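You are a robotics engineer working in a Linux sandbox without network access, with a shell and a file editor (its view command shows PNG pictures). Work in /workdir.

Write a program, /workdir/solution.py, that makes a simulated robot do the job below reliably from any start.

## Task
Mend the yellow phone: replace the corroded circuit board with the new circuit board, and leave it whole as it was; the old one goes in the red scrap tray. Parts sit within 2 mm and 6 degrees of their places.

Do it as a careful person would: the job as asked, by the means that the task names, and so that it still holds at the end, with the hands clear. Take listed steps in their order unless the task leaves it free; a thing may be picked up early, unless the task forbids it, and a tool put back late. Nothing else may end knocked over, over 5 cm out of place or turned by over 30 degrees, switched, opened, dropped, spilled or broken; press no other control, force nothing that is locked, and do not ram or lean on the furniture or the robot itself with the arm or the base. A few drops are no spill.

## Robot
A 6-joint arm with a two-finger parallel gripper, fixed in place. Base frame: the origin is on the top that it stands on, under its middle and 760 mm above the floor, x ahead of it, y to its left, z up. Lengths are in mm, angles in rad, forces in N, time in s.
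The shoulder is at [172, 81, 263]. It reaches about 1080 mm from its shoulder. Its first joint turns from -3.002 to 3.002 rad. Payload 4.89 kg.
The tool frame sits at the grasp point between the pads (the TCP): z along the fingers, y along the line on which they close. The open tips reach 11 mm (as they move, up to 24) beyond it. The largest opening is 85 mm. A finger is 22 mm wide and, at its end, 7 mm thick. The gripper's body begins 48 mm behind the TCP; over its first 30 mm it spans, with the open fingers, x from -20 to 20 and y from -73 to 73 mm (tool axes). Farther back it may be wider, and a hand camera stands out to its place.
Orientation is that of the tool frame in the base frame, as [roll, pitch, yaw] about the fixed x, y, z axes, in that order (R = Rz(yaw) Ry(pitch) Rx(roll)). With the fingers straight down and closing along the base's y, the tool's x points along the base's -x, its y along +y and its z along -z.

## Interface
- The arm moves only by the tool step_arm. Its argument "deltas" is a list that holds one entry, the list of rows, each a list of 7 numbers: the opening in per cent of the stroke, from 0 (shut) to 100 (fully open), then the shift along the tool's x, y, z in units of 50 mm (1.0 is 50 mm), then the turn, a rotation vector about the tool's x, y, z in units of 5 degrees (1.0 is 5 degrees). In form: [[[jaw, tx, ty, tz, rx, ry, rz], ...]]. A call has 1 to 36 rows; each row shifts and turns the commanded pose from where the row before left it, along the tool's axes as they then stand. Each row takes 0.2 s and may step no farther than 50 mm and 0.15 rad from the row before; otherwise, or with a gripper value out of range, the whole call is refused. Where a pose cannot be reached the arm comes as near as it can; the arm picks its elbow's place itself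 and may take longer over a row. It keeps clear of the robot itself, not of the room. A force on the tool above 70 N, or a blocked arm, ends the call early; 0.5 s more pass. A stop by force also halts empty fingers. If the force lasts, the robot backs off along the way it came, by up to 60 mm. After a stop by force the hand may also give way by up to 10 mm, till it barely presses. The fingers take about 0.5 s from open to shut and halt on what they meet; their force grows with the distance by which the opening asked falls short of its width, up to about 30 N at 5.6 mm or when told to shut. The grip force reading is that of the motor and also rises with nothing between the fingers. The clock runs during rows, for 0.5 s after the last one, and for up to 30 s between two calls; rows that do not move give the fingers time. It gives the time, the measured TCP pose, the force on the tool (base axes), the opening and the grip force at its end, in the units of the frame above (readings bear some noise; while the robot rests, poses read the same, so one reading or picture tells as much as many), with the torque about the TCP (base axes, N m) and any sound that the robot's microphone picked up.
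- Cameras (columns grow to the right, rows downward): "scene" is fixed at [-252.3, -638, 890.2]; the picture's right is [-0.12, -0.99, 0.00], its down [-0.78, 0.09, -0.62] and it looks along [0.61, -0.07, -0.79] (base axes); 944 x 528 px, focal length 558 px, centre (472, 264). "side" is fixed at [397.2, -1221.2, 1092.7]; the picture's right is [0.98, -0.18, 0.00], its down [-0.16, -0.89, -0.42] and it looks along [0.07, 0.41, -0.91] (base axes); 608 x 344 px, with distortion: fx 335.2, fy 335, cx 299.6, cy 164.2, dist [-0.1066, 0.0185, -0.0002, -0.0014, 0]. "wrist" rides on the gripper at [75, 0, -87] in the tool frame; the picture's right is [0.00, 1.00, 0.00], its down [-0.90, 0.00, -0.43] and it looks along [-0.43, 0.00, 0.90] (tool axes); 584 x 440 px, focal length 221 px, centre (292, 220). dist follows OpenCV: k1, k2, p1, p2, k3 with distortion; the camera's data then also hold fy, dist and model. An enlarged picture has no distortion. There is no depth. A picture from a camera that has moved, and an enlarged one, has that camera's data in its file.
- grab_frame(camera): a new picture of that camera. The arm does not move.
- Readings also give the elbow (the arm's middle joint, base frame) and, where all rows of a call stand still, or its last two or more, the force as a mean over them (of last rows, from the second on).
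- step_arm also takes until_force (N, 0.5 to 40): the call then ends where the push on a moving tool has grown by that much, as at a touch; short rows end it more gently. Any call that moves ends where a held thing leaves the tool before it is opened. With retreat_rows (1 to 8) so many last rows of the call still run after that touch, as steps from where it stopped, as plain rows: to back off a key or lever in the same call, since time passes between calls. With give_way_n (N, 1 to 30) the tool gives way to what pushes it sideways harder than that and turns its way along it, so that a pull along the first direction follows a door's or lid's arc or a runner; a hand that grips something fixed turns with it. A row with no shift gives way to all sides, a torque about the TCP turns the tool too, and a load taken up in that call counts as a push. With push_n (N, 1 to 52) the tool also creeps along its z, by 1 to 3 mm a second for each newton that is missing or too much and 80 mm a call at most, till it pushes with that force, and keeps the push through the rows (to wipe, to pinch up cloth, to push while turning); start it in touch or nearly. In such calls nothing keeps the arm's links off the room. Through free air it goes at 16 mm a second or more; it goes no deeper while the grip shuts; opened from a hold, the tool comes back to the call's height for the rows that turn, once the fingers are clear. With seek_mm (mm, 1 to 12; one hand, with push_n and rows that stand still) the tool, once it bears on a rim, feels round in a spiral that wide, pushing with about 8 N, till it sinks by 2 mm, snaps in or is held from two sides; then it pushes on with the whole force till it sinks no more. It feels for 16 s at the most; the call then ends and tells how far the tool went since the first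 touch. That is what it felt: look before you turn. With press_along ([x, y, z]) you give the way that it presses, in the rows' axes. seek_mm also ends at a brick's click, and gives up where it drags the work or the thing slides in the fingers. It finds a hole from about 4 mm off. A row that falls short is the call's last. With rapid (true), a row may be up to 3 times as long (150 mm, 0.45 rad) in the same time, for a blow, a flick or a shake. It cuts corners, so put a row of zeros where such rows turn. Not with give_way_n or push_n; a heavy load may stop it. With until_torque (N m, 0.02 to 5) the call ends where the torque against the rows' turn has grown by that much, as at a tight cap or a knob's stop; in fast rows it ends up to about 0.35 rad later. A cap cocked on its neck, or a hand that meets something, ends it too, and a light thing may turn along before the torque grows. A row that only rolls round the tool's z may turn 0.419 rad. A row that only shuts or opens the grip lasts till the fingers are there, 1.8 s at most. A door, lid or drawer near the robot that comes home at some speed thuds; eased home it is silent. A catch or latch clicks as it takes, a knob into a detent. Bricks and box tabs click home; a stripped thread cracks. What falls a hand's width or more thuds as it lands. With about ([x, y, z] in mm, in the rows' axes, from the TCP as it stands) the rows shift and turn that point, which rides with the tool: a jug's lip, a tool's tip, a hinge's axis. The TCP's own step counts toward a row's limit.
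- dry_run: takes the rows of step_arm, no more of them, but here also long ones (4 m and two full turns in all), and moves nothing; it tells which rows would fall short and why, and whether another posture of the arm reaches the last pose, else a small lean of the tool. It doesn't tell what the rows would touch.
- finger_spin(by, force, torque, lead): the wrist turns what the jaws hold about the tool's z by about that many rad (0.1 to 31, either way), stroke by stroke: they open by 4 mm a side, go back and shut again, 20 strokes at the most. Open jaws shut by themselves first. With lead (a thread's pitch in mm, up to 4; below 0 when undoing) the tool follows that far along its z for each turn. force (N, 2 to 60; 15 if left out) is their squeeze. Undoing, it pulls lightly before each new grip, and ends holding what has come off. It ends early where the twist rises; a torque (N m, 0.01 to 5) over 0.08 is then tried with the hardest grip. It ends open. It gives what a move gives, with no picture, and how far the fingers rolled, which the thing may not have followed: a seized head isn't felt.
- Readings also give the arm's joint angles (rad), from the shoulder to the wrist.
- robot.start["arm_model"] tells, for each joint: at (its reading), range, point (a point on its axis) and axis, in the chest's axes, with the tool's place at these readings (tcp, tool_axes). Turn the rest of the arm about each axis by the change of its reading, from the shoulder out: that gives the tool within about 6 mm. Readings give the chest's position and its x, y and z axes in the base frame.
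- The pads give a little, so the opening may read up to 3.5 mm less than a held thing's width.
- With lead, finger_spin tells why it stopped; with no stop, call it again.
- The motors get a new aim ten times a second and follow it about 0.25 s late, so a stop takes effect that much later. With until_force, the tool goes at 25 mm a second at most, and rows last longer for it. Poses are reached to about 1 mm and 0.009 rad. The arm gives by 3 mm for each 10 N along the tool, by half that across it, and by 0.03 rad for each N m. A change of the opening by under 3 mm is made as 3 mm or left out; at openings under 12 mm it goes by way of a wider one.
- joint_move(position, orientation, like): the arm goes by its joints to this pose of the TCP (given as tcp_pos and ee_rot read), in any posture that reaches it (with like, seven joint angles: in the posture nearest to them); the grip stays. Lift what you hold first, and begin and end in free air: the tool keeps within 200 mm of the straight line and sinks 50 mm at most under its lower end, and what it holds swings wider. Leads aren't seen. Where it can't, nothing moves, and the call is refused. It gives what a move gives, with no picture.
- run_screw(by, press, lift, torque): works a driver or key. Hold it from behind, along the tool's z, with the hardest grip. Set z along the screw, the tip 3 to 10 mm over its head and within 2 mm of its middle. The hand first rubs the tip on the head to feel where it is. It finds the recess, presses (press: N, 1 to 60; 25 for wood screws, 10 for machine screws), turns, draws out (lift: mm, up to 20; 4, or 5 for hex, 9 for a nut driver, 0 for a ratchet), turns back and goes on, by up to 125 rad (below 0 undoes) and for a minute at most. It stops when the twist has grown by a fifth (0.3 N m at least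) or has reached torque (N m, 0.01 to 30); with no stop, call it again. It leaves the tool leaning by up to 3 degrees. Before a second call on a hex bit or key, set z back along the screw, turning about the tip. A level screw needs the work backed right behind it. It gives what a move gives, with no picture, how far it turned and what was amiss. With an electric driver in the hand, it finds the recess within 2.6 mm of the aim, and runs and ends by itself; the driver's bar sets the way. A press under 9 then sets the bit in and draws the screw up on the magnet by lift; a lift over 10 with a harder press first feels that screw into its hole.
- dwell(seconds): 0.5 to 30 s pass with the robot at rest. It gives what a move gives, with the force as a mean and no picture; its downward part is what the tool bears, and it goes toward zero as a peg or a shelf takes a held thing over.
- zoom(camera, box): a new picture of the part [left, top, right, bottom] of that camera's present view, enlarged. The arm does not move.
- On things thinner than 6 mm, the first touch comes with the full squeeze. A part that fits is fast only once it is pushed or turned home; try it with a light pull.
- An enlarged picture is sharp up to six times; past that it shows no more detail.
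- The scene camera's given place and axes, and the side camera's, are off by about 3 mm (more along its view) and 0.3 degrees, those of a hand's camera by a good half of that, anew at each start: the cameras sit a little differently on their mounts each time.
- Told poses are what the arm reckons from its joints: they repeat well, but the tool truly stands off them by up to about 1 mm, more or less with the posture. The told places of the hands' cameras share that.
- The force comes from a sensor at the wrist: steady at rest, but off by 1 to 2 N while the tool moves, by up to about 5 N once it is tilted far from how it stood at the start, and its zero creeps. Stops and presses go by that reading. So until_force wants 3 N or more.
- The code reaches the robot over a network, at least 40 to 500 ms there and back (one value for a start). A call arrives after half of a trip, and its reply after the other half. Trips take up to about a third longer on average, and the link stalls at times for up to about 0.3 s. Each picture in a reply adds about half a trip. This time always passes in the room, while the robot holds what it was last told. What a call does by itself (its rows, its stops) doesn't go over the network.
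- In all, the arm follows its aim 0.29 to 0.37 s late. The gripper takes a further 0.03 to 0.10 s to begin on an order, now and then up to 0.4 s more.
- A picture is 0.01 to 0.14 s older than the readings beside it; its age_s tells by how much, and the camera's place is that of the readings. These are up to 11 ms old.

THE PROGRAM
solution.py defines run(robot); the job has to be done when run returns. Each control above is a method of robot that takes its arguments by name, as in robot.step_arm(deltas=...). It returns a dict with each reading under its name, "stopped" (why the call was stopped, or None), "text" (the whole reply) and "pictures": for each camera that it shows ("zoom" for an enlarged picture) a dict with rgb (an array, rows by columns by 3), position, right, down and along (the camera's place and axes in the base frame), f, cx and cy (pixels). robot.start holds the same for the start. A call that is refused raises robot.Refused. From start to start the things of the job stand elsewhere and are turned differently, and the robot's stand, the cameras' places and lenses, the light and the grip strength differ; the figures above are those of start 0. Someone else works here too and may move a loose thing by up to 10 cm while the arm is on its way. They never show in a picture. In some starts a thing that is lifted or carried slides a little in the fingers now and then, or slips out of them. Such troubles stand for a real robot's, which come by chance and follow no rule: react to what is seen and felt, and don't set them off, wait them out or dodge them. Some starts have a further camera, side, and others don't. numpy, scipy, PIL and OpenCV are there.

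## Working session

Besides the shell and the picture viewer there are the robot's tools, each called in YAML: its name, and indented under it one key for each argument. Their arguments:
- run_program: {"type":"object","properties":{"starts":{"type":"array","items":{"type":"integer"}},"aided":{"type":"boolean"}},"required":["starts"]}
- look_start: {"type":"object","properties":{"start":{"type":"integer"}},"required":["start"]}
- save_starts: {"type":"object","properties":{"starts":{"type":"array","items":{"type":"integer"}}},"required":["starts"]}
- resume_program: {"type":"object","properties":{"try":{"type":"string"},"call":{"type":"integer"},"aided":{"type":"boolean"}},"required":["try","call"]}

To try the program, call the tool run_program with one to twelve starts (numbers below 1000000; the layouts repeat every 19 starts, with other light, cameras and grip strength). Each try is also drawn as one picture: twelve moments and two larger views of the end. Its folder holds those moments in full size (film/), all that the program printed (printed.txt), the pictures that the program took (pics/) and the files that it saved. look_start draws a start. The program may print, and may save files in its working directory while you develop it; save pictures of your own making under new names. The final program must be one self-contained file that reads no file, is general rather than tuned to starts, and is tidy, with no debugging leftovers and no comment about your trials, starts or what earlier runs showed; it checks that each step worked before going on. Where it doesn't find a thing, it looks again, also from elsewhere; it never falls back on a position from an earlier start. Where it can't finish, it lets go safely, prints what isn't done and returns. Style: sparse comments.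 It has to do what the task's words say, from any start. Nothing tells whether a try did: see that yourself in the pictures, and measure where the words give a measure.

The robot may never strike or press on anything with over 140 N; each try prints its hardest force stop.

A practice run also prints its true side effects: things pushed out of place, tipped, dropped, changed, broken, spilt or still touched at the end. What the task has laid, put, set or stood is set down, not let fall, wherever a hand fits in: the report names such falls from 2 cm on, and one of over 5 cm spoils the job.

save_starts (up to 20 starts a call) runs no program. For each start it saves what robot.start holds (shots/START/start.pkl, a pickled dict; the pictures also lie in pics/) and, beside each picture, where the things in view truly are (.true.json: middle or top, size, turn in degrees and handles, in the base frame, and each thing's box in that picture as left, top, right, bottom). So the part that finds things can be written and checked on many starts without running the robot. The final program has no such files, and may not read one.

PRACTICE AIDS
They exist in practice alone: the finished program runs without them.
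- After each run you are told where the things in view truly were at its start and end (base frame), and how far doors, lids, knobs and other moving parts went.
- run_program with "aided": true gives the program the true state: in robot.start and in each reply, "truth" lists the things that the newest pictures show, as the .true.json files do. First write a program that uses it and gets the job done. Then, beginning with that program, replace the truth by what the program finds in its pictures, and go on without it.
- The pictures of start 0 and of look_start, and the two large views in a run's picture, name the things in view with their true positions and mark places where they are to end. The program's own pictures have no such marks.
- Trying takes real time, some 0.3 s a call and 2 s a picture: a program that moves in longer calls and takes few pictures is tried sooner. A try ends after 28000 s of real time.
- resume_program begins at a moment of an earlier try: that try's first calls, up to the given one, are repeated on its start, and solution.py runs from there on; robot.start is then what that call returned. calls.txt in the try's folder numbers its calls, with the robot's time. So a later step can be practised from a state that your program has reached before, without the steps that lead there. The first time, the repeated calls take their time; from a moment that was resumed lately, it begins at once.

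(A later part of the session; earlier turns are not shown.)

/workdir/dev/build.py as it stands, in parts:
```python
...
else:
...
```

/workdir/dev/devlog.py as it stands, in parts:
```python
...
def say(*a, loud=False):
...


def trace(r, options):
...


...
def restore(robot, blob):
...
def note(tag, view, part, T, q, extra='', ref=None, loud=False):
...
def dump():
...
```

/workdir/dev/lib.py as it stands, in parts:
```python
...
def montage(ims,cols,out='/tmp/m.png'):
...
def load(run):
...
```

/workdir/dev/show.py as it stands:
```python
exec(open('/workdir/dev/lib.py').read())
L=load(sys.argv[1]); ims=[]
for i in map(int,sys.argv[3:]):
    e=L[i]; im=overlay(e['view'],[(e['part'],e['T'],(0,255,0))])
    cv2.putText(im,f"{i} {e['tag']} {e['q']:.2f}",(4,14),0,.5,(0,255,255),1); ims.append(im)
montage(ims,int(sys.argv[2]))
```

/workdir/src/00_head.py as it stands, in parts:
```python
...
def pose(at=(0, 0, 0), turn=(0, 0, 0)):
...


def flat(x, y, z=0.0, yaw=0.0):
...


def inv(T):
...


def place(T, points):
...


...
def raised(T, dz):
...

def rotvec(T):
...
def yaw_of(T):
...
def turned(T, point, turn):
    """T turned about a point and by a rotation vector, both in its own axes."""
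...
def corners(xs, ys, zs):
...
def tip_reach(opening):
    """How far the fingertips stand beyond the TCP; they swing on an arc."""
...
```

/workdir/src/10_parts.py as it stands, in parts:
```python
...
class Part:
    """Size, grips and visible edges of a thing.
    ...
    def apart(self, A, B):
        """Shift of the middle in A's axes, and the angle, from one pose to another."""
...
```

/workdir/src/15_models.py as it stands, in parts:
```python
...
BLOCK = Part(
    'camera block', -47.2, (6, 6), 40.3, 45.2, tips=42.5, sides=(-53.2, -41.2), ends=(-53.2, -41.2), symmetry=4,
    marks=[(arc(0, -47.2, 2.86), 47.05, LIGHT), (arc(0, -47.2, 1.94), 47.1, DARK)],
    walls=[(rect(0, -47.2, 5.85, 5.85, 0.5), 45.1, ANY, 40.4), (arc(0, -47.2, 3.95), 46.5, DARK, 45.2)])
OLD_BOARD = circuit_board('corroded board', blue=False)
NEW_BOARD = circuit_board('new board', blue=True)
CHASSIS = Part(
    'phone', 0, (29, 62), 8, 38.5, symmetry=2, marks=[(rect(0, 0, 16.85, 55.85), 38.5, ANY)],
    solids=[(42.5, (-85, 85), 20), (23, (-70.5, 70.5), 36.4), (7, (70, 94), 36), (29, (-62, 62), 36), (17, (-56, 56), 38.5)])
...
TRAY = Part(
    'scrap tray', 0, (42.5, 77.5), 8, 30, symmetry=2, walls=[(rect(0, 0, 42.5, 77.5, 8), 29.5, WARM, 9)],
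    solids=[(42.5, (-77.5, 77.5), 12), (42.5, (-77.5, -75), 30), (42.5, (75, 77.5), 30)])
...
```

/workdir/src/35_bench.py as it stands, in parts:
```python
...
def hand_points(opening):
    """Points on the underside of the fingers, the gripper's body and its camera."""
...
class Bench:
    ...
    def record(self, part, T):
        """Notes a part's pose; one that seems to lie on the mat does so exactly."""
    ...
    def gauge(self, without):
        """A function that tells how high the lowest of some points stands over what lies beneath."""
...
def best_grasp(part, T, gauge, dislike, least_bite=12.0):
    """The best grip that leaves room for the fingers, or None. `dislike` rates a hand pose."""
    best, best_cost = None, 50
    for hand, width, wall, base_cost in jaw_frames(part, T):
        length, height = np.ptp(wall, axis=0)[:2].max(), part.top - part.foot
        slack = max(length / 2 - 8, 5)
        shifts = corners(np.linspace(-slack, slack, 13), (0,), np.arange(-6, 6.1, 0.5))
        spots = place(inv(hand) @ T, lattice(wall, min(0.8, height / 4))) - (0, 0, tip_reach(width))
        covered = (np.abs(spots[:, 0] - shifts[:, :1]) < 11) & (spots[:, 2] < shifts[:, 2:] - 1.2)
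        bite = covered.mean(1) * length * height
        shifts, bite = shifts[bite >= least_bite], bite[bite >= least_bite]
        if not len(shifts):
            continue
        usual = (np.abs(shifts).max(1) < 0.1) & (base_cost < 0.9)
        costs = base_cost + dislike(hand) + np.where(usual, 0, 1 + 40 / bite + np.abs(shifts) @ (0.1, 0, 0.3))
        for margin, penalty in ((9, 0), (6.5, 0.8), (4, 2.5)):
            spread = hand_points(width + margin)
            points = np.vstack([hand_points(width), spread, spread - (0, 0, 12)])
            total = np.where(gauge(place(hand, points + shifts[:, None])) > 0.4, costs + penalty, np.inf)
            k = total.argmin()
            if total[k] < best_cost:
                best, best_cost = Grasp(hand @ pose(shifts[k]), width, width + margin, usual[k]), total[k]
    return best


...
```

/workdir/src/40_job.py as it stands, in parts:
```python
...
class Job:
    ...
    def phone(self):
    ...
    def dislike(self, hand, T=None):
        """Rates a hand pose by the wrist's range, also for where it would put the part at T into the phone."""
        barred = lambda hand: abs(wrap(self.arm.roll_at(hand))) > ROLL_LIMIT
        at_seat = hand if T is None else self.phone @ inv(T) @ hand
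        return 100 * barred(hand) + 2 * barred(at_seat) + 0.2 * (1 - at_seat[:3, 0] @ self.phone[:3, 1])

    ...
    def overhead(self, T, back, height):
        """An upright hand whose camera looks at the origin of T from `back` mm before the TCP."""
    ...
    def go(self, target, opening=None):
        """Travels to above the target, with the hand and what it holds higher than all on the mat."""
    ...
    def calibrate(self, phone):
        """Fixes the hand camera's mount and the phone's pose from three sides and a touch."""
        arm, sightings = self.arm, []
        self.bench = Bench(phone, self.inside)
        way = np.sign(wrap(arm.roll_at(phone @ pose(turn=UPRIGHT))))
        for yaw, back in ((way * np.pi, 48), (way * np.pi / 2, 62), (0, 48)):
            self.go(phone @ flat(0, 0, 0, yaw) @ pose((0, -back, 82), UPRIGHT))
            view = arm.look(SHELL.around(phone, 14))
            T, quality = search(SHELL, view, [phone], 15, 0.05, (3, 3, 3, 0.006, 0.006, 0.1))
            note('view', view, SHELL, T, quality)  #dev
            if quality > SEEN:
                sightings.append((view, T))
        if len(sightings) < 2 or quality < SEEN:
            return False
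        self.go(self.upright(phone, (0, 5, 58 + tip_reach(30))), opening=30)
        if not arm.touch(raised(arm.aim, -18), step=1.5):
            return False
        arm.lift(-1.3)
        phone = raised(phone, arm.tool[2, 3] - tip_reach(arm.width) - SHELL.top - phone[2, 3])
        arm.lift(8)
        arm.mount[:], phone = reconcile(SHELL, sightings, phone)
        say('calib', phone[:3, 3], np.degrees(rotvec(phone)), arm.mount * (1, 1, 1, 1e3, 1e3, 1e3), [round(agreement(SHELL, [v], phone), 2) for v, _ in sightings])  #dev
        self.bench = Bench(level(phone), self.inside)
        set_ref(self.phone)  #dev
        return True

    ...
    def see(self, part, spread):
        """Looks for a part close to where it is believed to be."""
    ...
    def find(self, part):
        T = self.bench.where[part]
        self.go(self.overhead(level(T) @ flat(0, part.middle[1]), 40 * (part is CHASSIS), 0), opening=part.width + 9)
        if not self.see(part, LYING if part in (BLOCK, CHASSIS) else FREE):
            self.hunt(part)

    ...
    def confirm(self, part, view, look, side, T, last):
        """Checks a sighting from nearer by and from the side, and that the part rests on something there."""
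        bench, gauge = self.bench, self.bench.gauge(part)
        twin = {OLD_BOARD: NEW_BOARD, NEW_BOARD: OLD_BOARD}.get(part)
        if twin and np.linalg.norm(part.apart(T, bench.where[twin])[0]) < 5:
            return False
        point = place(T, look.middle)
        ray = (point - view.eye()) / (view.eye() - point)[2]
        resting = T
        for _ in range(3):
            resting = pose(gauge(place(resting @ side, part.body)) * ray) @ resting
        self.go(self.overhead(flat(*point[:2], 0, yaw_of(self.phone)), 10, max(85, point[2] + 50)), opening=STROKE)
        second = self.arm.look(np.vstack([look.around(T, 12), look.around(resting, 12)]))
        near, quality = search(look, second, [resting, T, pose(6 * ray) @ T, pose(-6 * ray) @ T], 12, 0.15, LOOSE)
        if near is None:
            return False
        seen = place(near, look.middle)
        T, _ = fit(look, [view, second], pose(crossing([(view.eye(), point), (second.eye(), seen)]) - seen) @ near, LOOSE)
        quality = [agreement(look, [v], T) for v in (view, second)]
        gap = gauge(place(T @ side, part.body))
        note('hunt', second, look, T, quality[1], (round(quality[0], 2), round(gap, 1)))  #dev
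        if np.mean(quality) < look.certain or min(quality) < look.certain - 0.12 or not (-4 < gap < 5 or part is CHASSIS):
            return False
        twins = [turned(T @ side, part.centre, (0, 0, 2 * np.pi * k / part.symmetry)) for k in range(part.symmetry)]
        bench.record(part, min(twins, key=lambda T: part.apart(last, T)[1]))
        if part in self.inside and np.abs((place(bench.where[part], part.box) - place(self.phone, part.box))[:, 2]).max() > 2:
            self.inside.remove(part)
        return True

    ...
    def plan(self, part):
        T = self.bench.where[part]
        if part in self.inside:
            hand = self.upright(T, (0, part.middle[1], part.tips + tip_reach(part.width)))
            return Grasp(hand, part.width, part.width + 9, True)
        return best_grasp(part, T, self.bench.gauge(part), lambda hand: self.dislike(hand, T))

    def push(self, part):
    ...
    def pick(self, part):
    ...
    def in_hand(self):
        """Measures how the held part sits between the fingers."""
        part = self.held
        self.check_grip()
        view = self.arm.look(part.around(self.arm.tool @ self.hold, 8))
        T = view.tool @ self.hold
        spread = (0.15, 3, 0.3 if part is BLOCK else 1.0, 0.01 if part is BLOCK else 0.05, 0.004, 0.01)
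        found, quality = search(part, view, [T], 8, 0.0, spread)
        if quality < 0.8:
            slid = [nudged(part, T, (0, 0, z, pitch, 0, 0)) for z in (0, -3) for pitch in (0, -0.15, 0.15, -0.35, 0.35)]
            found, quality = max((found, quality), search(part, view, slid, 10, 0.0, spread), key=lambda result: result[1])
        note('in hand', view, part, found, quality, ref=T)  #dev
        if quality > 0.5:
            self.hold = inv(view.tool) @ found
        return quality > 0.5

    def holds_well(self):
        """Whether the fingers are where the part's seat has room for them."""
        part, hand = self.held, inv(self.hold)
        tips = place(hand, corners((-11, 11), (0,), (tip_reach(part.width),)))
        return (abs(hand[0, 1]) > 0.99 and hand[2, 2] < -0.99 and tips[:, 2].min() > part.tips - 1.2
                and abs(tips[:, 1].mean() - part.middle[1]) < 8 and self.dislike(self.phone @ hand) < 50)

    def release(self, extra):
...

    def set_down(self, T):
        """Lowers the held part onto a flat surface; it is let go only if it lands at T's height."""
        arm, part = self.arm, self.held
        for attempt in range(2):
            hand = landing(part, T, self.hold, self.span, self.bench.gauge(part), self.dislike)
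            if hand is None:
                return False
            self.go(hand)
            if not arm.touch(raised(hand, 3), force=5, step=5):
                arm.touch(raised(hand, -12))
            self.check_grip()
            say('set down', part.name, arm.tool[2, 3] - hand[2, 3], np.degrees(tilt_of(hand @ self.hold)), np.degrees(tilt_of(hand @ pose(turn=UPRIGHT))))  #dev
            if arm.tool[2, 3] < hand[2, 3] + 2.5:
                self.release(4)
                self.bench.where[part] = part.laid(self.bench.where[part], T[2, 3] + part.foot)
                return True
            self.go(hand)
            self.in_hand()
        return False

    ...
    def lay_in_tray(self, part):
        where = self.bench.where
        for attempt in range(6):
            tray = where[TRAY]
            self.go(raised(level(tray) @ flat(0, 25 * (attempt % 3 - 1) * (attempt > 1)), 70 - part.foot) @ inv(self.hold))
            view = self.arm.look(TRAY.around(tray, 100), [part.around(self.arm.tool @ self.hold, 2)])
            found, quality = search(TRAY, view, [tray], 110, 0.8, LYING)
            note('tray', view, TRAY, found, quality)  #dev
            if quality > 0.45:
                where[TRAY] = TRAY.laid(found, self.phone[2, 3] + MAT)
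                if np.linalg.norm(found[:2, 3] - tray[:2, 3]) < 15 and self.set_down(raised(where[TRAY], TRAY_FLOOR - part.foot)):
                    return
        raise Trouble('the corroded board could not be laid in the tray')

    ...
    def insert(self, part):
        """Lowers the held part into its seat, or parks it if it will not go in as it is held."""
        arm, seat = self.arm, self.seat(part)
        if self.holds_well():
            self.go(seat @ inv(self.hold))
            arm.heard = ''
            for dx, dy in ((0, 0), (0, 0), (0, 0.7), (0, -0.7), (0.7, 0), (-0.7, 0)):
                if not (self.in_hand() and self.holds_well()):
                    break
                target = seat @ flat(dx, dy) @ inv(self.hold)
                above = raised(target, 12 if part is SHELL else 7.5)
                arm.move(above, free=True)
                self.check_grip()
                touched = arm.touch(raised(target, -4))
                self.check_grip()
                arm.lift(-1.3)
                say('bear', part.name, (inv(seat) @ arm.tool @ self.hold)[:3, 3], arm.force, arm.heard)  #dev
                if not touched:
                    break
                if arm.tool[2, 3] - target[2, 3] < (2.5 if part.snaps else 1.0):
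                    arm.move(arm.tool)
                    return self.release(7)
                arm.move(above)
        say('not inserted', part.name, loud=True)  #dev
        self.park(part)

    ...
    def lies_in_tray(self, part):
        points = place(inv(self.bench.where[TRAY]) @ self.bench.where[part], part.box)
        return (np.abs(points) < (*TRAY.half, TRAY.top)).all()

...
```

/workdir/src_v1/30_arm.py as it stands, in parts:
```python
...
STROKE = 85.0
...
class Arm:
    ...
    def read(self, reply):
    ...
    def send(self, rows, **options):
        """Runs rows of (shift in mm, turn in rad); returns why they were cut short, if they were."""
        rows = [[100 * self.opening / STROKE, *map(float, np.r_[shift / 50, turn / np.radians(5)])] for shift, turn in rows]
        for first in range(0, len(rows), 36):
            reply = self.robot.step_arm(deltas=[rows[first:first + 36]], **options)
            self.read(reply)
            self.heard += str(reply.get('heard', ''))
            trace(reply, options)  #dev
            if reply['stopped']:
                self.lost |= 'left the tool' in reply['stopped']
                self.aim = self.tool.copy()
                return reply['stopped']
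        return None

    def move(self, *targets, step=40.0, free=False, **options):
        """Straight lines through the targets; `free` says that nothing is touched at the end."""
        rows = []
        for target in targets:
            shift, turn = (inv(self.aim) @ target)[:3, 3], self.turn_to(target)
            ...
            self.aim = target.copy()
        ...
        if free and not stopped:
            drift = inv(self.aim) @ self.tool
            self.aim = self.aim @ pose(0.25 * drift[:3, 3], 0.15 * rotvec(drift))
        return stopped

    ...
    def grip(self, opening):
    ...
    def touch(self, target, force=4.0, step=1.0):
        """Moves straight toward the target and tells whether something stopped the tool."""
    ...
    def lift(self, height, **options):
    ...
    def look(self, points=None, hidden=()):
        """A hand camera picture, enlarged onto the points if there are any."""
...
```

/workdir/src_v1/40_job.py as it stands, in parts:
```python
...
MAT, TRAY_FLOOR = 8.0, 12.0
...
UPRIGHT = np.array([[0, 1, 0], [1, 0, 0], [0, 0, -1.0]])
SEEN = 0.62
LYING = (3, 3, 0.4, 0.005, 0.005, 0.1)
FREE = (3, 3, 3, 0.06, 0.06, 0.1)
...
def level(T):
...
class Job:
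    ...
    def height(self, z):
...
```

```bash
cd /workdir; python - <<'EOF'
p='/workdir/src/40_job.py'; s=open(p).read()
def rep(a,b,n=1):
    global s
    assert s.count(a)>=1,a
    s=s.replace(a,b)
rep('''        spread = (0.15, 3, 0.3 if part is BLOCK else 1.0, 0.01 if part is BLOCK else 0.05, 0.004, 0.01)
''','''        spread = (0.15, 3, 0.3, 0.01, 0.004, 0.01) if part is BLOCK else (0.15, 3, 1, 0.05, 0.04 if part in BOARDS else 0.004, 0.01)
''')
rep('''            self.hold = inv(view.tool) @ found
''','''            self.hold = inv(view.tool) @ turned(found, part.centre, (0, -rotvec(inv(T) @ found)[1], 0))
''')
rep("tips[:, 2].min() > part.tips - 1.2","tips[:, 2].min() > part.tips - (1.2 if part is BLOCK else 2.2)")
rep("< (2.5 if part.snaps else 1.0):","< (2.8 if part.snaps or part in BOARDS else 1.0):")
rep('''        twin = {OLD_BOARD: NEW_BOARD, NEW_BOARD: OLD_BOARD}.get(part)
        if twin and np.linalg.norm(part.apart(T, bench.where[twin])[0]) < 5:
''','''        if part in BOARDS and np.linalg.norm(part.apart(T, bench.where[BOARDS[part is OLD_BOARD]])[0]) < 5:
''')
rep('''        if np.mean(quality) < look.certain or min(quality) < look.certain - 0.12 or not (-4 < gap < 5 or part is CHASSIS):
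''','''        rests = -4 < gap < 5 or part in (CHASSIS, TRAY) or (min(quality) > 0.85 and part is not BLOCK)
        if np.mean(quality) < look.certain or min(quality) < look.certain - 0.12 or not rests:
''')
rep('''        if quality > SEEN:
            self.bench.record(part, T @ side)
        return quality > SEEN
''','''        if quality > look.certain:
            self.bench.record(part, T @ side)
        return quality > look.certain
''')
rep('''        self.go(self.overhead(level(T) @ flat(0, part.middle[1]), 40 * (part is CHASSIS), 0), opening=part.width + 9)
        if not self.see(part, LYING if part in (BLOCK, CHASSIS) else FREE):
''','''        back, height = {CHASSIS: (40, 75), TRAY: (40, 130)}.get(part, (0, 0))
        self.go(self.overhead(flat(*place(T, part.centre)[:2], 0, yaw_of(T)), back, height), opening=min(part.width + 9, STROKE))
        if not self.see(part, LYING if part in (BLOCK, CHASSIS, TRAY) else FREE):
''')
rep('''    def set_down(self, T):
        """Lowers the held part onto a flat surface; it is let go only if it lands at T's height."""
''','''    def set_down(self, T, back_off=0):
        """Lowers the held part onto a flat surface; it is let go only if it lands at T's height."""
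''')
rep('''                self.release(4)
                self.bench.where[part] = part.laid''','''                if back_off:
                    arm.lift(back_off)
                self.release(4)
                self.bench.where[part] = part.laid''')
rep('''                if np.linalg.norm(found[:2, 3] - tray[:2, 3]) < 15 and self.set_down(raised(where[TRAY], TRAY_FLOOR - part.foot)):
                    return
''','''                # Fingers opened at the tray's floor would wedge between its walls.
                if np.linalg.norm(found[:2, 3] - tray[:2, 3]) < 15 and self.set_down(raised(where[TRAY], TRAY_FLOOR - part.foot), 5):
                    return
''')
rep('''        points = place(inv(self.bench.where[TRAY]) @ self.bench.where[part], part.box)
''','''        if part in self.inside:
            return False
        self.find(TRAY)
        points = place(inv(self.bench.where[TRAY]) @ self.bench.where[part], part.box)
''')
rep("if quality > 0.45:\n                where[TRAY]","if quality > TRAY.certain:\n                where[TRAY]")
open(p,'w').write(s)
p='/workdir/src/15_models.py'; s=open(p).read()
rep("8, 30, symmetry=2, walls","8, 30, symmetry=2, certain=0.45, walls")
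rep("CHASSIS = Part(","BOARDS = (OLD_BOARD, NEW_BOARD)\nCHASSIS = Part(")
open(p,'w').write(s)
EOF
grep '\[1[4-8]\]' runs/023_start4/trace.txt | cut -c1-100
cat > dev/x1.py <<'EOF'
def run(robot):
    job = restore(robot, STATE); arm = job.arm; b = job.bench
    def photos(T):
        c = flat(*place(T, BLOCK.centre)[:2], job.phone[2, 3], yaw_of(job.phone))
        for yaw, back, h in ((0, 70, 150), (0, 10, 85), (np.pi / 2, 10, 85), (-np.pi/2, 10, 85), (np.pi, 10, 85)):
            job.go(job.overhead(c @ flat(0, 0, 0, yaw), back, h) if yaw != np.pi else c @ flat(0,0,0,yaw) @ pose((0,-10,85), UPRIGHT), opening=STROKE)
            r = 53 if h > 100 else 22
            note('photo', arm.look(place(c, corners((-r, r), (-r, r), (12,)))), BLOCK, T, 0)
    try:
        job.pick(BLOCK)
        spot = job.phone @ flat(-150, -70 + 47.2, MAT - BLOCK.foot)
        job.set_down(spot); job.find(BLOCK)
        for k in range(2):
            T = b.where[BLOCK]
            c = place(T, BLOCK.centre); top = place(T, BLOCK.box)[:, 2].max()
            base = flat(c[0], c[1], c[2], yaw_of(job.phone) + np.pi / 2) @ pose(turn=UPRIGHT)
            hand = base @ pose(turn=(0, -0.7, 0)) @ pose((0, 0, -tip_reach(12)))
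            best = None
            for dx in np.arange(-9, 9.1, 1):
                h = hand @ pose((dx, 0, 0))
                h = h @ pose((0, 0, (b.gauge(BLOCK)(place(h, hand_points(12)[:21])) - 0.8) / np.cos(0.7)))
                p = place(inv(h) @ T, BLOCK.body); bite = ((abs(p[:, 0]) < 11) & (p[:, 2] < tip_reach(12) - 1.2)).mean()
                if best is None or bite > best[0]: best = bite, h
            hand = best[1]; say('bite', best[0], loud=True)
            job.go(hand @ pose((0, 0, -25)), opening=21)
            arm.touch(hand @ pose((0, 0, -25)), force=6, step=5); arm.touch(hand, force=6, step=4)
            arm.lost = False; arm.grip(4); say('w', arm.width, loud=True)
            job.held, job.hold, job.span = BLOCK, inv(arm.tool) @ T, 12
            arm.lift(8, step=1.5)
            h = turned(hand, place(job.hold, BLOCK.centre), (0, 1.4, 0))
            low = min(place(h @ job.hold, BLOCK.box)[:, 2].min(), place(h, hand_points(12))[:, 2].min())
            h = raised(h, job.phone[2, 3] + MAT - low)
            job.go(h); arm.touch(raised(h, 3), force=5, step=5); arm.touch(raised(h, -6))
            job.release(4)
            T = b.where[BLOCK]; say('let go', place(inv(job.phone) @ T, BLOCK.centre), np.degrees(rotvec(inv(job.phone) @ T)), loud=True)
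            T = turned(T, BLOCK.centre, inv(job.hold)[:3, 1] * (np.pi / 2 - 1.4))
            b.where[BLOCK] = raised(T, job.phone[2, 3] + MAT - place(T, BLOCK.box)[:, 2].min() + 1.9 * k)
            photos(b.where[BLOCK])
    finally:
        dump()
EOF
python dev/build.py dev/x1.py 023_start4:17
```

```text
## 95 c58 [14] see camera cover [ -0.1 -37.1  47.8] r[-0.  -0.1  0. ] 0.99 
## 114 c69 [15] see camera cover [ 96.6 -62.2  15.3] r[-0.3 -0.3  0.1] 1.00 
## 117 c72 [16] see camera block [ -0.7 -47.4  45.1] r[ 0.1 -0.   0.1] 1.00 
## 133 c82 [17] see camera block [-70.9 -83.2  12.8] r[ 0.1 -0.  -0.3] 1.00 
## 135 c84 [18] see corroded board [-0.3 -0.4 40.1] r[ 0.2 -0.2 -0. ] 0.91 
resume runs/023_start4 call 82
1454 lines
```

resume_program:
  try: "runs/023_start4"
  call: 82

```text
start 4: the program crashed; ended at 179 s after 29 calls; force stops 0; side effects: none; picture: runs/024_start4/film.png
truly, at the start (base frame, mm): new circuit board middle [425.0, -20.0, 17.0], turned 180.0 degrees; phone shell middle [630.0, -20.0, 43.0], turned 180.0 degrees; red scrap tray top [830.0, -20.0, 12.0], turned 180.0 degrees; phone holder middle [630.0, -20.0, 26.0], turned 180.0 degrees; blue repair mat middle [630.0, -10.0, 8.0], turned 180.0 degrees; screw dish middle [325.0, -165.0, 7.0], turned 180.0 degrees
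truly, at the end (base frame, mm): new circuit board middle [425.0, -20.0, 17.0], turned -180.0 degrees; camera block middle [480.0, -90.0, 11.0], turned -90.0 degrees; battery pack middle [729.0, -10.0, 11.0], turned 180.0 degrees; camera cover middle [727.0, -82.0, 12.0], turned -180.0 degrees; loudspeaker middle [730.0, 55.0, 12.0], turned 180.0 degrees; phone shell middle [526.0, -19.0, 15.0], turned 180.0 degrees; corroded circuit board middle [630.0, -20.0, 40.0], turned 180.0 degrees; red scrap tray top [830.0, -20.0, 12.0], turned -180.0 degrees; phone holder middle [630.0, -20.0, 26.0], turned 180.0 degrees; screw dish middle [325.0, -165.0, 7.0], turned 180.0 degrees; blue repair mat middle [630.0, -10.0, 8.0], turned -180.0 degrees; wallet flap middle [595.0, -389.0, 13.0], turned to 0.0 degrees (shut 178.0, open 0.0); star bit middle [659.0, -362.0, 16.0], turned 177.0 degrees; flat bit middle [673.0, -363.0, 16.0], turned 177.0 degrees; star bit middle [681.0, -363.0, 16.0], turned 177.0 degrees; cross bit middle [688.0, -365.0, 16.0], turned 177.0 degrees
truly, parts that move: wallet flap turns from 178 (shut) to 0 (open) degrees: 0 at the start, 0 to 0 on the way, 0 at the end; tweezer leg turns from 0 (shut) to 3 (open) degrees: -0 at the start, -0 to -0 on the way, -0 at the end; temperature dial turns from 0 (shut) to 120 (open) degrees: 0 at the start, 0 to 0 on the way, 0 at the end
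141 missed camera block 0.00
167 bite 0.15
176 w 3.90
Traceback (most recent call last):
  File "solution.py", line 1444, in run
    job.go(h); arm.touch(raised(h, 3), force=5, step=5); arm.touch(raised(h, -6))
    ~~~~~~^^^
  File "solution.py", line 830, in go
    self.check_grip()
    ~~~~~~~~~~~~~~~^^
  File "solution.py", line 840, in check_grip
    raise Slip
<run_path>.Slip
```

```bash
cd /workdir; cut -c1-170 runs/024_start4/trace.txt | sed 's/|J.*//'; python dev/show.py 024_start4 3 0 1 2 3
```

```text
## 0 c0 grasp camera block [ 0.    0.   66.55] [0. 0. 0.] 21
134.9 c1 [-70.8  -83.18  72.63] [3.14, 0.002, 1.571] F[-0.5, -0.2, 0.1] M[0.02, -0.05, 0.0] w21.3 g0.1    
## 135 c2 [0] see camera block [-70.9 -83.5  12.8] r[ 0.  -0.  -0.4] 1.00 
138.3 c3 [-70.9  -83.18  35.03] [-3.142, 0.002, 1.562] F[0.1, -0.1, 0.0] M[0.0, 0.01, 0.01] w21.3 g0.1 {'until_force': 6}   
140.6 c4 [-70.8  -83.18  38.03] [3.14, 0.002, 1.562] F[-0.6, 0.5, 8.4] M[0.02, 0.08, 0.01] w0.0 g24.4    
## 141 c4 missed camera block 0.00
142.6 c5 [-70.8  -83.18  38.33] [3.14, 0.002, 1.562] F[-0.1, 0.0, 0.0] M[-0.01, 0.0, 0.01] w20.7 g0.1    
143.7 c6 [-71.3  -82.98  73.53] [3.14, 0.002, 1.562] F[-0.4, -0.1, -0.2] M[0.0, -0.06, -0.01] w20.7 g0.1    
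145.0 c7 [-71.2  -82.98  73.33] [3.14, 0.002, 1.562] F[-0.1, 0.0, 0.2] M[-0.01, -0.02, 0.0] w20.7 g0.1    
## 145 c8 [1] see camera block [-70.6 -83.1  12.8] r[ 0.1 -0.   0.2] 1.00 
## 145 c8 grasp camera block [-0.    0.   66.55] [0. 0. 0.] 21
146.7 c9 [-71.1  -82.98  73.33] [3.14, 0.002, 1.571] F[0.0, -0.3, 0.0] M[0.03, 0.0, 0.01] w20.7 g0.1    
## 147 c10 [2] see camera block [-70.7 -83.2  12.8] r[ 0.  -0.  -0.2] 1.00 
150.0 c11 [-70.6  -83.18  34.63] [3.14, 0.002, 1.571] F[0.1, -0.1, 0.5] M[0.0, 0.0, 0.02] w20.7 g0.0 {'until_force': 6}   
151.7 c12 [-70.7  -83.18  34.63] [3.14, 0.002, 1.571] F[-0.1, -0.1, 0.3] M[0.0, -0.01, 0.01] w12.0 g25.2    
153.7 c13 [-70.7  -82.98  41.63] [3.14, 0.002, 1.571] F[-0.3, 0.1, 0.2] M[-0.02, -0.06, 0.0] w12.0 g24.5    
154.8 c14 [-71.1  -82.88  74.83] [3.14, 0.0, 1.571] F[0.2, 0.3, 0.2] M[-0.05, 0.01, -0.01] w12.0 g24.7    
158.2 c15 [-150.41  -70.06   75.53] [3.138, 0.002, 3.14] F[0.1, 0.1, 0.3] M[-0.02, 0.01, 0.01] w12.0 g25.2    
160.8 c16 [-149.81  -69.66   37.93] [3.138, 0.002, 3.138] F[-0.3, 0.1, 0.6] M[-0.04, -0.05, 0.01] w12.0 g24.3 {'until_force': 5}   
162.9 c17 [-149.61  -70.26   34.13] [3.138, 0.002, 3.138] F[-0.1, -0.3, 0.8] M[0.0, -0.03, 0.02] w12.0 g24.9 {'until_force': 4.0} stopped in row 7: the force on the tool 
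## 163 c17 set down camera block -0.50 0.00 0.00
164.6 c18 [-149.71  -70.16   34.03] [3.138, 0.002, 3.138] F[-0.1, 0.1, 0.4] M[-0.02, -0.02, 0.02] w15.9 g0.0    
165.6 c19 [-150.11  -69.96   72.43] [3.14, 0.004, 3.138] F[-0.4, 0.7, -0.3] M[-0.09, -0.05, 0.0] w15.9 g0.0    
166.9 c20 [-149.81  -70.06   72.83] [3.138, 0.002, 3.138] F[-0.1, 0.3, 0.1] M[-0.04, -0.02, -0.02] w21.3 g0.1    
## 167 c21 [3] see camera block [-149.4  -70.3   12.9] r[ 0.   0.  88.5] 1.00 
## 167 c21 bite 0.15
168.6 c22 [-149.71  -69.96   73.73] [3.138, 0.002, 3.138] F[0.0, -0.2, -0.1] M[0.02, 0.0, -0.01] w21.3 g0.0    
170.4 c23 [-174.31  -70.39   74.73] [-3.142, 0.632, 3.14] F[-1.5, -1.4, -2.7] M[0.22, -0.38, 0.11] w21.3 g0.1    
172.1 c24 [-175.71  -70.29   62.63] [3.14, 0.634, 3.14] F[-1.9, -1.7, -3.0] M[0.26, -0.45, 0.17] w21.3 g0.0 {'until_force': 6}   
174.3 c25 [-159.71  -70.07   41.73] [3.14, 0.634, 3.14] F[-2.1, -2.0, -2.9] M[0.28, -0.45, 0.17] w21.3 g0.0 {'until_force': 6}   
176.0 c26 [-159.81  -70.17   41.83] [3.14, 0.634, 3.14] F[-2.1, -1.7, -3.0] M[0.26, -0.46, 0.15] w3.9 g0.1    
## 176 c26 w 3.90
178.1 c27 [-159.81  -70.07   50.13] [3.14, 0.634, 3.14] F[-1.7, -1.6, -3.1] M[0.24, -0.42, 0.14] w3.9 g0.1    
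179.1 c28 [-157.21  -69.77   89.73] [3.14, 0.635, 3.138] F[-1.6, -2.0, -3.3] M[0.32, -0.44, 0.17] w3.9 g0.1    
```

View /tmp/m.png

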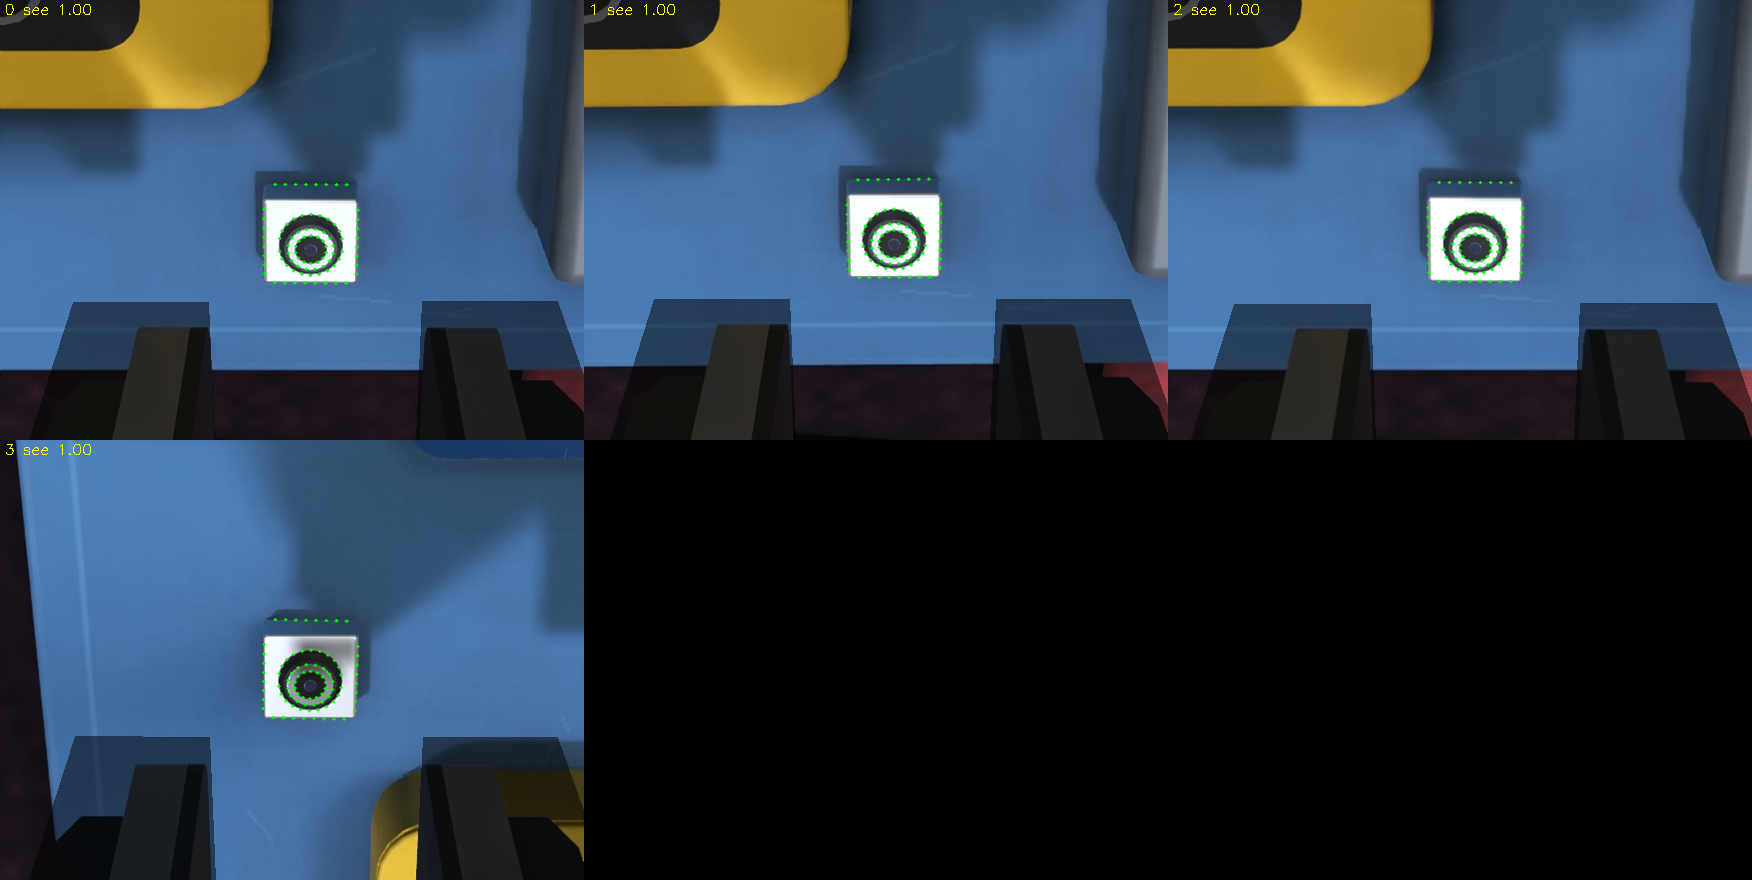

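```bash
cd /workdir; grep -o "c2[2-8] .*" runs/024_start4/trace.txt | grep J | sed 's/F\[.*|J/ J/'; python - <<'EOF'
import pickle
for s in (0,4):
    d=pickle.load(open(f'/workdir/shots/{s}/start.pkl','rb'))
    print([ (j['at'],j['range']) for j in d['arm_model']['joints']] if 'joints' in d['arm_model'] else d['arm_model'])
EOF
tail -8 runs/024_start4/calls.txt | cut -c1-300
```

```text
c22 [-149.71  -69.96   73.73] [3.138, 0.002, 3.138]  J[-0.529, 0.319, 0.0, 2.36, 2.679, 1.567, -0.525]
c23 [-174.31  -70.39   74.73] [-3.142, 0.632, 3.14]  J[-0.864, 0.648, 0.0, 2.789, 3.882, 1.107, -0.754]
c24 [-175.71  -70.29   62.63] [3.14, 0.634, 3.14]  J[-0.869, 0.728, 0.0, 2.784, 3.957, 1.101, -0.759]
c25 [-159.71  -70.07   41.73] [3.14, 0.634, 3.14]  J[-0.819, 0.819, 0.0, 2.721, 4.004, 1.124, -0.71]
c26 [-159.81  -70.17   41.83] [3.14, 0.634, 3.14]  J[-0.82, 0.819, 0.0, 2.721, 4.004, 1.122, -0.71]
c27 [-159.81  -70.07   50.13] [3.14, 0.634, 3.14]  J[-0.82, 0.775, 0.0, 2.728, 3.969, 1.122, -0.71]
c28 [-157.21  -69.77   89.73] [3.14, 0.635, 3.138]  J[-0.812, 0.543, 0.0, 2.749, 3.761, 1.126, -0.702]
{'at': [-0.94632, 0.14905, 0.0, 1.63293, 1.7825, 1.57062, -0.94597], 'range': [[-2.96706, 2.96706], [-1.65806, 1.95477], [0.0, 0.0], [0.03491, 2.86234], [-1.15192, 4.76475], [-2.96706, 2.96706], [-3.05433, 3.05433]], 'point': [[60.0, 0.0, 0.0], [172.0, 80.7, 0.0], [172.0, 80.7, 0.0], [102.6, -47.1, 420.3], [326.7, -358.1, 338.1], [429.7, -283.8, 338.1], [488.2, -365.0, 238.2]], 'axis': [[0.0, 0.0, 1.0], [0.8113, 0.5846, 0.0], [0.0, 0.0, 0.0], [0.8113, 0.5846, 0.0], [-0.8113, -0.5846, 0.0], [-0.5846, 0.8113, -0.0005], [0.0004, -0.0003, -1.0]], 'slides': [False, False, False, False, False, False, False], 'tcp': [488.3, -365.0, 96.1], 'tool_axes': [[-1.0, 0.0004, -0.0004], [0.0004, 1.0, -0.0003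], [0.0004, -0.0003, -1.0]]}
{'at': [-0.466, -0.13334, 0.0, 1.98095, 1.84795, 1.5708, -0.46618], 'range': [[-2.96706, 2.96706], [-1.65806, 1.95477], [0.0, 0.0], [0.03491, 2.86234], [-1.15192, 4.76475], [-2.96706, 2.96706], [-3.05433, 3.05433]], 'point': [[60.0, 0.0, 0.0], [122.0, 123.3, 0.0], [122.0, 123.3, 0.0], [12.7, 31.6, 421.3], [349.5, -137.8, 314.1], [406.6, -24.3, 314.1], [496.0, -69.3, 214.1]], 'axis': [[0.0, 0.0, 1.0], [0.4494, 0.8934, 0.0], [0.0, 0.0, 0.0], [0.4494, 0.8934, 0.0], [-0.4494, -0.8934, 0.0], [-0.8934, 0.4494, -0.0003], [0.0003, -0.0001, -1.0]], 'slides': [False, False, False, False, False, False, False], 'tcp': [496.0, -69.3, 72.1], 'tool_axes': [[-1.0, -0.0001, -0.0003], [-0.0001, 1.0, -0.0001], [0.0003, -0.0001, -1.0]]}
104 167.2 s zoom
105 168.6 s step_arm
106 170.4 s step_arm
107 172.1 s step_arm
108 174.3 s step_arm
109 176.0 s step_arm
110 178.1 s step_arm
111 179.1 s step_arm
```

```bash
cd /workdir; python - <<'EOF'
def edit(p,*pairs):
    s=open(p).read()
    for a,b in zip(pairs[::2],pairs[1::2]):
        assert a in s,a
        s=s.replace(a,b)
    open(p,'w').write(s)
edit('src/15_models.py',"tips=42.5","tips=41.6")
edit('src/35_bench.py',"shifts[:, 2:] - 1.2)","shifts[:, 2:] - 2.1)")
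edit('src/40_job.py',"(1.2 if part is BLOCK else 2.2)","(1.0 if part is BLOCK else 2.2)",
"< (2.8 if part.snaps or part in BOARDS else 1.0):","< (2.8 if part.snaps or part in BOARDS else 1.2):",
"        return 100 * barred(hand) + 2","        cramped = np.linalg.norm(place(hand, (0, 0, -240))[:2]) < 360\n        return 100 * barred(hand) + 8 * cramped + 2")
edit('src/30_arm.py','''            self.aim = self.aim @ pose(0.25 * drift[:3, 3], 0.15 * rotvec(drift))
''','''            short = np.linalg.norm(drift[:3, 3]) > 5 or np.linalg.norm(rotvec(drift)) > 0.04
            if short: say('SHORT', drift[:3, 3], rotvec(drift), self.text, loud=True)  #dev
            self.aim = self.tool.copy() if short else self.aim @ pose(0.25 * drift[:3, 3], 0.15 * rotvec(drift))
''',"            trace(reply, options)  #dev\n","            trace(reply, options); self.text = reply['text']  #dev\n")
edit('dev/x1.py',"flat(-150, -70 + 47.2","flat(-165, -85 + 47.2")
EOF
cat > dev/ed.py <<'EOF'
def edit(p,*pairs):
    s=open('/workdir/'+p).read()
    for a,b in zip(pairs[::2],pairs[1::2]):
        assert a in s,a
        s=s.replace(a,b)
    open('/workdir/'+p,'w').write(s)
EOF
python dev/build.py dev/x1.py 023_start4:17
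```

```text
resume runs/023_start4 call 82
1457 lines
```

resume_program:
  try: "runs/023_start4"
  call: 82

```text
start 4: the program crashed; ended at 166 s after 21 calls; force stops 0; side effects: none; picture: runs/025_start4/film.png
truly, at the start (base frame, mm): new circuit board middle [425.0, -20.0, 17.0], turned 180.0 degrees; phone shell middle [630.0, -20.0, 43.0], turned 180.0 degrees; red scrap tray top [830.0, -20.0, 12.0], turned 180.0 degrees; phone holder middle [630.0, -20.0, 26.0], turned 180.0 degrees; blue repair mat middle [630.0, -10.0, 8.0], turned 180.0 degrees; screw dish middle [325.0, -165.0, 7.0], turned 180.0 degrees
truly, at the end (base frame, mm): new circuit board middle [425.0, -20.0, 17.0], turned -180.0 degrees; camera block middle [465.0, -104.0, 11.0], turned 180.0 degrees; battery pack middle [729.0, -10.0, 11.0], turned 180.0 degrees; camera cover middle [727.0, -82.0, 12.0], turned -180.0 degrees; loudspeaker middle [730.0, 55.0, 12.0], turned 180.0 degrees; phone shell middle [526.0, -19.0, 15.0], turned 180.0 degrees; corroded circuit board middle [630.0, -20.0, 40.0], turned 180.0 degrees; red scrap tray top [830.0, -20.0, 12.0], turned -180.0 degrees; screw dish middle [325.0, -165.0, 7.0], turned 180.0 degrees; phone holder middle [630.0, -20.0, 26.0], turned 180.0 degrees; blue repair mat middle [630.0, -10.0, 8.0], turned -180.0 degrees; wallet flap middle [595.0, -389.0, 13.0], turned to 0.0 degrees (shut 178.0, open 0.0); warming plate middle [240.0, -380.0, 35.0], turned -178.0 degrees; bit wallet middle [698.0, -395.0, 18.0], turned 177.0 degrees; scrap tray middle [830.0, -20.0, 19.0], turned -180.0 degrees; battery charger middle [60.0, -290.0, 27.0], turned 177.0 degrees
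truly, parts that move: wallet flap turns from 178 (shut) to 0 (open) degrees: 0 at the start, 0 to 0 on the way, 0 at the end; temperature dial turns from 0 (shut) to 120 (open) degrees: 0 at the start, 0 to 0 on the way, 0 at the end
153 bite 0.14
158 SHORT [-4.3  -0.62  2.71] [0.11 0.12 0.32] t: 157.8
tcp_pos: [445.6, -105.1, 75.1]
ee_rot: [3.025, 0.562, 2.751]
wrist_force: [-1.5, -2.2, -2.9]
wrist_torque: [0.29, -0.4, 0.2]
width: 21.3
gripper_force: 0.1
joint angles: [-0.833, 0.602, 0.0, 2.787, 3.862, 1.232, -0.393]
elbow: [227.0, -174.0, 613.2]
out of reach, approached as far as the arm can: row 11 (row 11: the arm would meet the robot's body; short by 1.0 mm and 0.105 rad)
joints allow a turn about the tool's z of: [3.316, -2.618]
chest position: [0.1, -0.1, 262.8]
chest axes: [[1.0, 0.0, 0.0], [0.0, 1.0, 0.0], [0.0, 0.0, 1.0]]
163 w 3.90
Traceback (most recent call last):
  File "solution.py", line 1447, in run
    job.go(h); arm.touch(raised(h, 3), force=5, step=5); arm.touch(raised(h, -6))
    ~~~~~~^^^
  File "solution.py", line 833, in go
    self.check_grip()
    ~~~~~~~~~~~~~~~^^
  File "solution.py", line 843, in check_grip
    raise Slip
<run_path>.Slip
```

```bash
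cd /workdir; sed -i 's|yaw_of(job.phone) + np.pi / 2) @ pose(turn=UPRIGHT)|yaw_of(job.phone) + np.pi) @ pose(turn=UPRIGHT)|; s|flat(-165, -85 + 47.2|flat(-150, -88 + 47.2|' dev/x1.py; python dev/build.py dev/x1.py 023_start4:17
```

```text
resume runs/023_start4 call 82
1457 lines
```

resume_program:
  try: "runs/023_start4"
  call: 82

```text
start 4: the program ran to its end; ended at 263 s after 59 calls; force stops 0; side effects: none; picture: runs/026_start4/film.png
truly, at the start (base frame, mm): new circuit board middle [425.0, -20.0, 17.0], turned 180.0 degrees; phone shell middle [630.0, -20.0, 43.0], turned 180.0 degrees; red scrap tray top [830.0, -20.0, 12.0], turned 180.0 degrees; phone holder middle [630.0, -20.0, 26.0], turned 180.0 degrees; blue repair mat middle [630.0, -10.0, 8.0], turned 180.0 degrees; screw dish middle [325.0, -165.0, 7.0], turned 180.0 degrees
truly, at the end (base frame, mm): new circuit board middle [425.0, -20.0, 17.0], turned -180.0 degrees; camera block middle [480.0, -97.0, 14.0], turned -178.0 degrees; battery pack middle [729.0, -10.0, 11.0], turned 180.0 degrees; camera cover middle [727.0, -82.0, 12.0], turned -180.0 degrees; loudspeaker middle [730.0, 55.0, 12.0], turned 180.0 degrees; phone shell middle [526.0, -19.0, 15.0], turned 180.0 degrees; corroded circuit board middle [630.0, -20.0, 40.0], turned 180.0 degrees; red scrap tray top [830.0, -20.0, 12.0], turned -180.0 degrees; phone holder middle [630.0, -20.0, 26.0], turned 180.0 degrees; screw dish middle [325.0, -165.0, 7.0], turned 180.0 degrees; blue repair mat middle [630.0, -10.0, 8.0], turned -180.0 degrees; wallet flap middle [595.0, -389.0, 13.0], turned to 0.0 degrees (shut 178.0, open 0.0); scrap tray middle [830.0, -20.0, 19.0], turned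 -180.0 degrees; warming plate middle [240.0, -380.0, 35.0], turned -178.0 degrees; bit wallet middle [698.0, -395.0, 18.0], turned 177.0 degrees
truly, parts that move: wallet flap turns from 178 (shut) to 0 (open) degrees: 0 at the start, 0 to 0 on the way, 0 at the end; temperature dial turns from 0 (shut) to 120 (open) degrees: 0 at the start, 0 to 0 on the way, 0 at the end
153 bite 0.14
166 w 12.00
178 let go [-150.35  -87.45   21.48] [-80.04  -0.23  -0.25]
182 SHORT [64.39  0.06 51.87] [-0.74 -0.    2.03] t: 181.8
tcp_pos: [480.1, -112.8, 98.0]
ee_rot: [2.808, -0.522, -0.452]
wrist_force: [-0.7, -2.3, -0.8]
wrist_torque: [0.23, -0.12, 0.12]
width: 85.2
gripper_force: 0.0
joint angles: [-0.368, 0.485, 0.0, 2.555, 3.534, 1.944, -3.061]
elbow: [248.0, -65.1, 639.1]
out of reach, approached as far as the arm can: row 8 (row 8: joint 6 at its end (1 is at the shoulder); short by 5.0 mm and 0.122 rad)
joints allow a turn about the tool's z of: [6.109, 0.0]
chest position: [0.1, -0.1, 262.8]
chest axes: [[1.0, 0.0, 0.0], [0.0, 1.0, 0.0], [0.0, 0.0, 1.0]]
210 bite 0.68
218 w 12.00
230 let go [-150.44  -87.71   25.44] [-170.04   -0.61   -0.01]
234 SHORT [61.85  0.06 52.27] [-0.75  0.01  2.04] t: 234.2
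tcp_pos: [480.0, -115.6, 97.6]
ee_rot: [2.81, -0.533, -0.457]
wrist_force: [-0.9, -2.3, -1.3]
wrist_torque: [0.22, -0.16, 0.15]
width: 85.2
gripper_force: 0.1
joint angles: [-0.374, 0.494, 0.0, 2.559, 3.557, 1.944, -3.065]
elbow: [250.2, -66.9, 637.1]
out of reach, approached as far as the arm can: row 8 (row 8: joint 6 at its end (1 is at the shoulder); short by 5.0 mm and 0.122 rad)
joints allow a turn about the tool's z of: [6.109, 0.0]
chest position: [0.1, -0.1, 262.8]
chest axes: [[1.0, 0.0, 0.0], [0.0, 1.0, 0.0], [0.0, 0.0, 1.0]]
```

```bash
cd /workdir; cat > dev/raw.py <<'EOF'
exec(open('/workdir/dev/lib.py').read())
L=load(sys.argv[1]); ims=[]
for i in map(int,sys.argv[3:]):
    e=L[i]; im=e['rgb'][:,:,::-1].copy()
    cv2.putText(im,f"{i} {e['tag']}",(4,14),0,.5,(0,255,255),1); ims.append(im)
montage(ims,int(sys.argv[2]))
EOF
grep '\[[0-9]*\] ' runs/026_start4/trace.txt | grep '^##' | cut -c1-100;  grep -A3 "set down\|let go" runs/026_start4/trace.txt | cut -c1-150 | head -0; grep -B4 "let go" runs/026_start4/trace.txt | cut -c1-150; python dev/raw.py 026_start4 3 3 4 5 6 8 9 10 11 
```

```text
## 135 c2 [0] see camera block [-70.9 -83.3  12.8] r[ 0.1 -0.  -0.2] 1.00 
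## 153 c13 [1] see camera block [-150.2  -87.9   12.8] r[ 0.  -0.  -0.4] 1.00 
## 182 c27 [2] photo camera block [-150.3  -85.    14. ] r[-89.8  -0.2  -0.2] 0.00 
## 190 c29 [3] photo camera block [-150.3  -85.    14. ] r[-89.8  -0.2  -0.2] 0.00 
## 194 c31 [4] photo camera block [-150.3  -85.    14. ] r[-89.8  -0.2  -0.2] 0.00 
## 200 c33 [5] photo camera block [-150.3  -85.    14. ] r[-89.8  -0.2  -0.2] 0.00 
## 210 c36 [6] photo camera block [-150.3  -85.    14. ] r[-89.8  -0.2  -0.2] 0.00 
## 234 c49 [7] photo camera block [-150.4  -87.7    9.9] r[-179.8   -0.6    0. ] 0.00 
## 243 c51 [8] photo camera block [-150.4  -87.7    9.9] r[-179.8   -0.6    0. ] 0.00 
## 246 c53 [9] photo camera block [-150.4  -87.7    9.9] r[-179.8   -0.6    0. ] 0.00 
## 252 c55 [10] photo camera block [-150.4  -87.7    9.9] r[-179.8   -0.6    0. ] 0.00 
## 262 c58 [11] photo camera block [-150.4  -87.7    9.9] r[-179.8   -0.6    0. ] 0.00 
171.8 c21 [-151.12  -64.86   75.63] [-3.14, -0.703, -1.574] F[0.0, -2.0, -0.1] M[0.22, -0.03, -0.01] w12.0 g23.5    |J[-0.152, 0.532, 0.0, 2.381, 3.03
174.3 c22 [-150.82  -64.96   36.93] [-3.14, -0.701, -1.574] F[0.0, -2.4, 0.5] M[0.32, -0.02, -0.03] w12.0 g23.0 {'until_force': 5}   |J[-0.152, 0.66, 
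176.4 c23 [-150.72  -65.06   33.83] [-3.14, -0.701, -1.574] F[0.0, -2.4, 1.2] M[0.32, -0.02, -0.02] w12.0 g23.9 {'until_force': 4.0} stopped in row 6:
178.1 c24 [-150.72  -64.96   33.83] [-3.14, -0.701, -1.574] F[0.4, -2.2, 0.8] M[0.33, 0.01, -0.05] w15.9 g0.2    |J[-0.152, 0.672, 0.0, 2.367, 3.163, 
## 178 c24 let go [-150.35  -87.45   21.48] [-80.04  -0.23  -0.25]
--
224.4 c43 [-150.61  -68.56   75.13] [-3.138, -0.7, -1.574] F[0.3, -2.1, 0.7] M[0.31, 0.01, -0.05] w12.0 g22.5    |J[-0.161, 0.534, 0.0, 2.382, 3.053, 
226.8 c44 [-150.31  -68.66   36.73] [-3.138, -0.7, -1.574] F[0.4, -1.8, 0.6] M[0.26, 0.03, -0.04] w12.0 g22.8 {'until_force': 5}   |J[-0.161, 0.663, 0
228.8 c45 [-150.21  -68.56   33.83] [-3.138, -0.7, -1.574] F[0.6, -1.5, 1.8] M[0.33, 0.04, -0.05] w12.0 g22.6 {'until_force': 4.0} stopped in row 6: t
230.5 c46 [-150.21  -68.56   33.83] [-3.138, -0.7, -1.574] F[0.6, -2.1, 1.2] M[0.34, 0.05, -0.08] w15.9 g0.1    |J[-0.161, 0.674, 0.0, 2.367, 3.176, 2
## 230 c46 let go [-150.44  -87.71   25.44] [-170.04   -0.61   -0.01]
```

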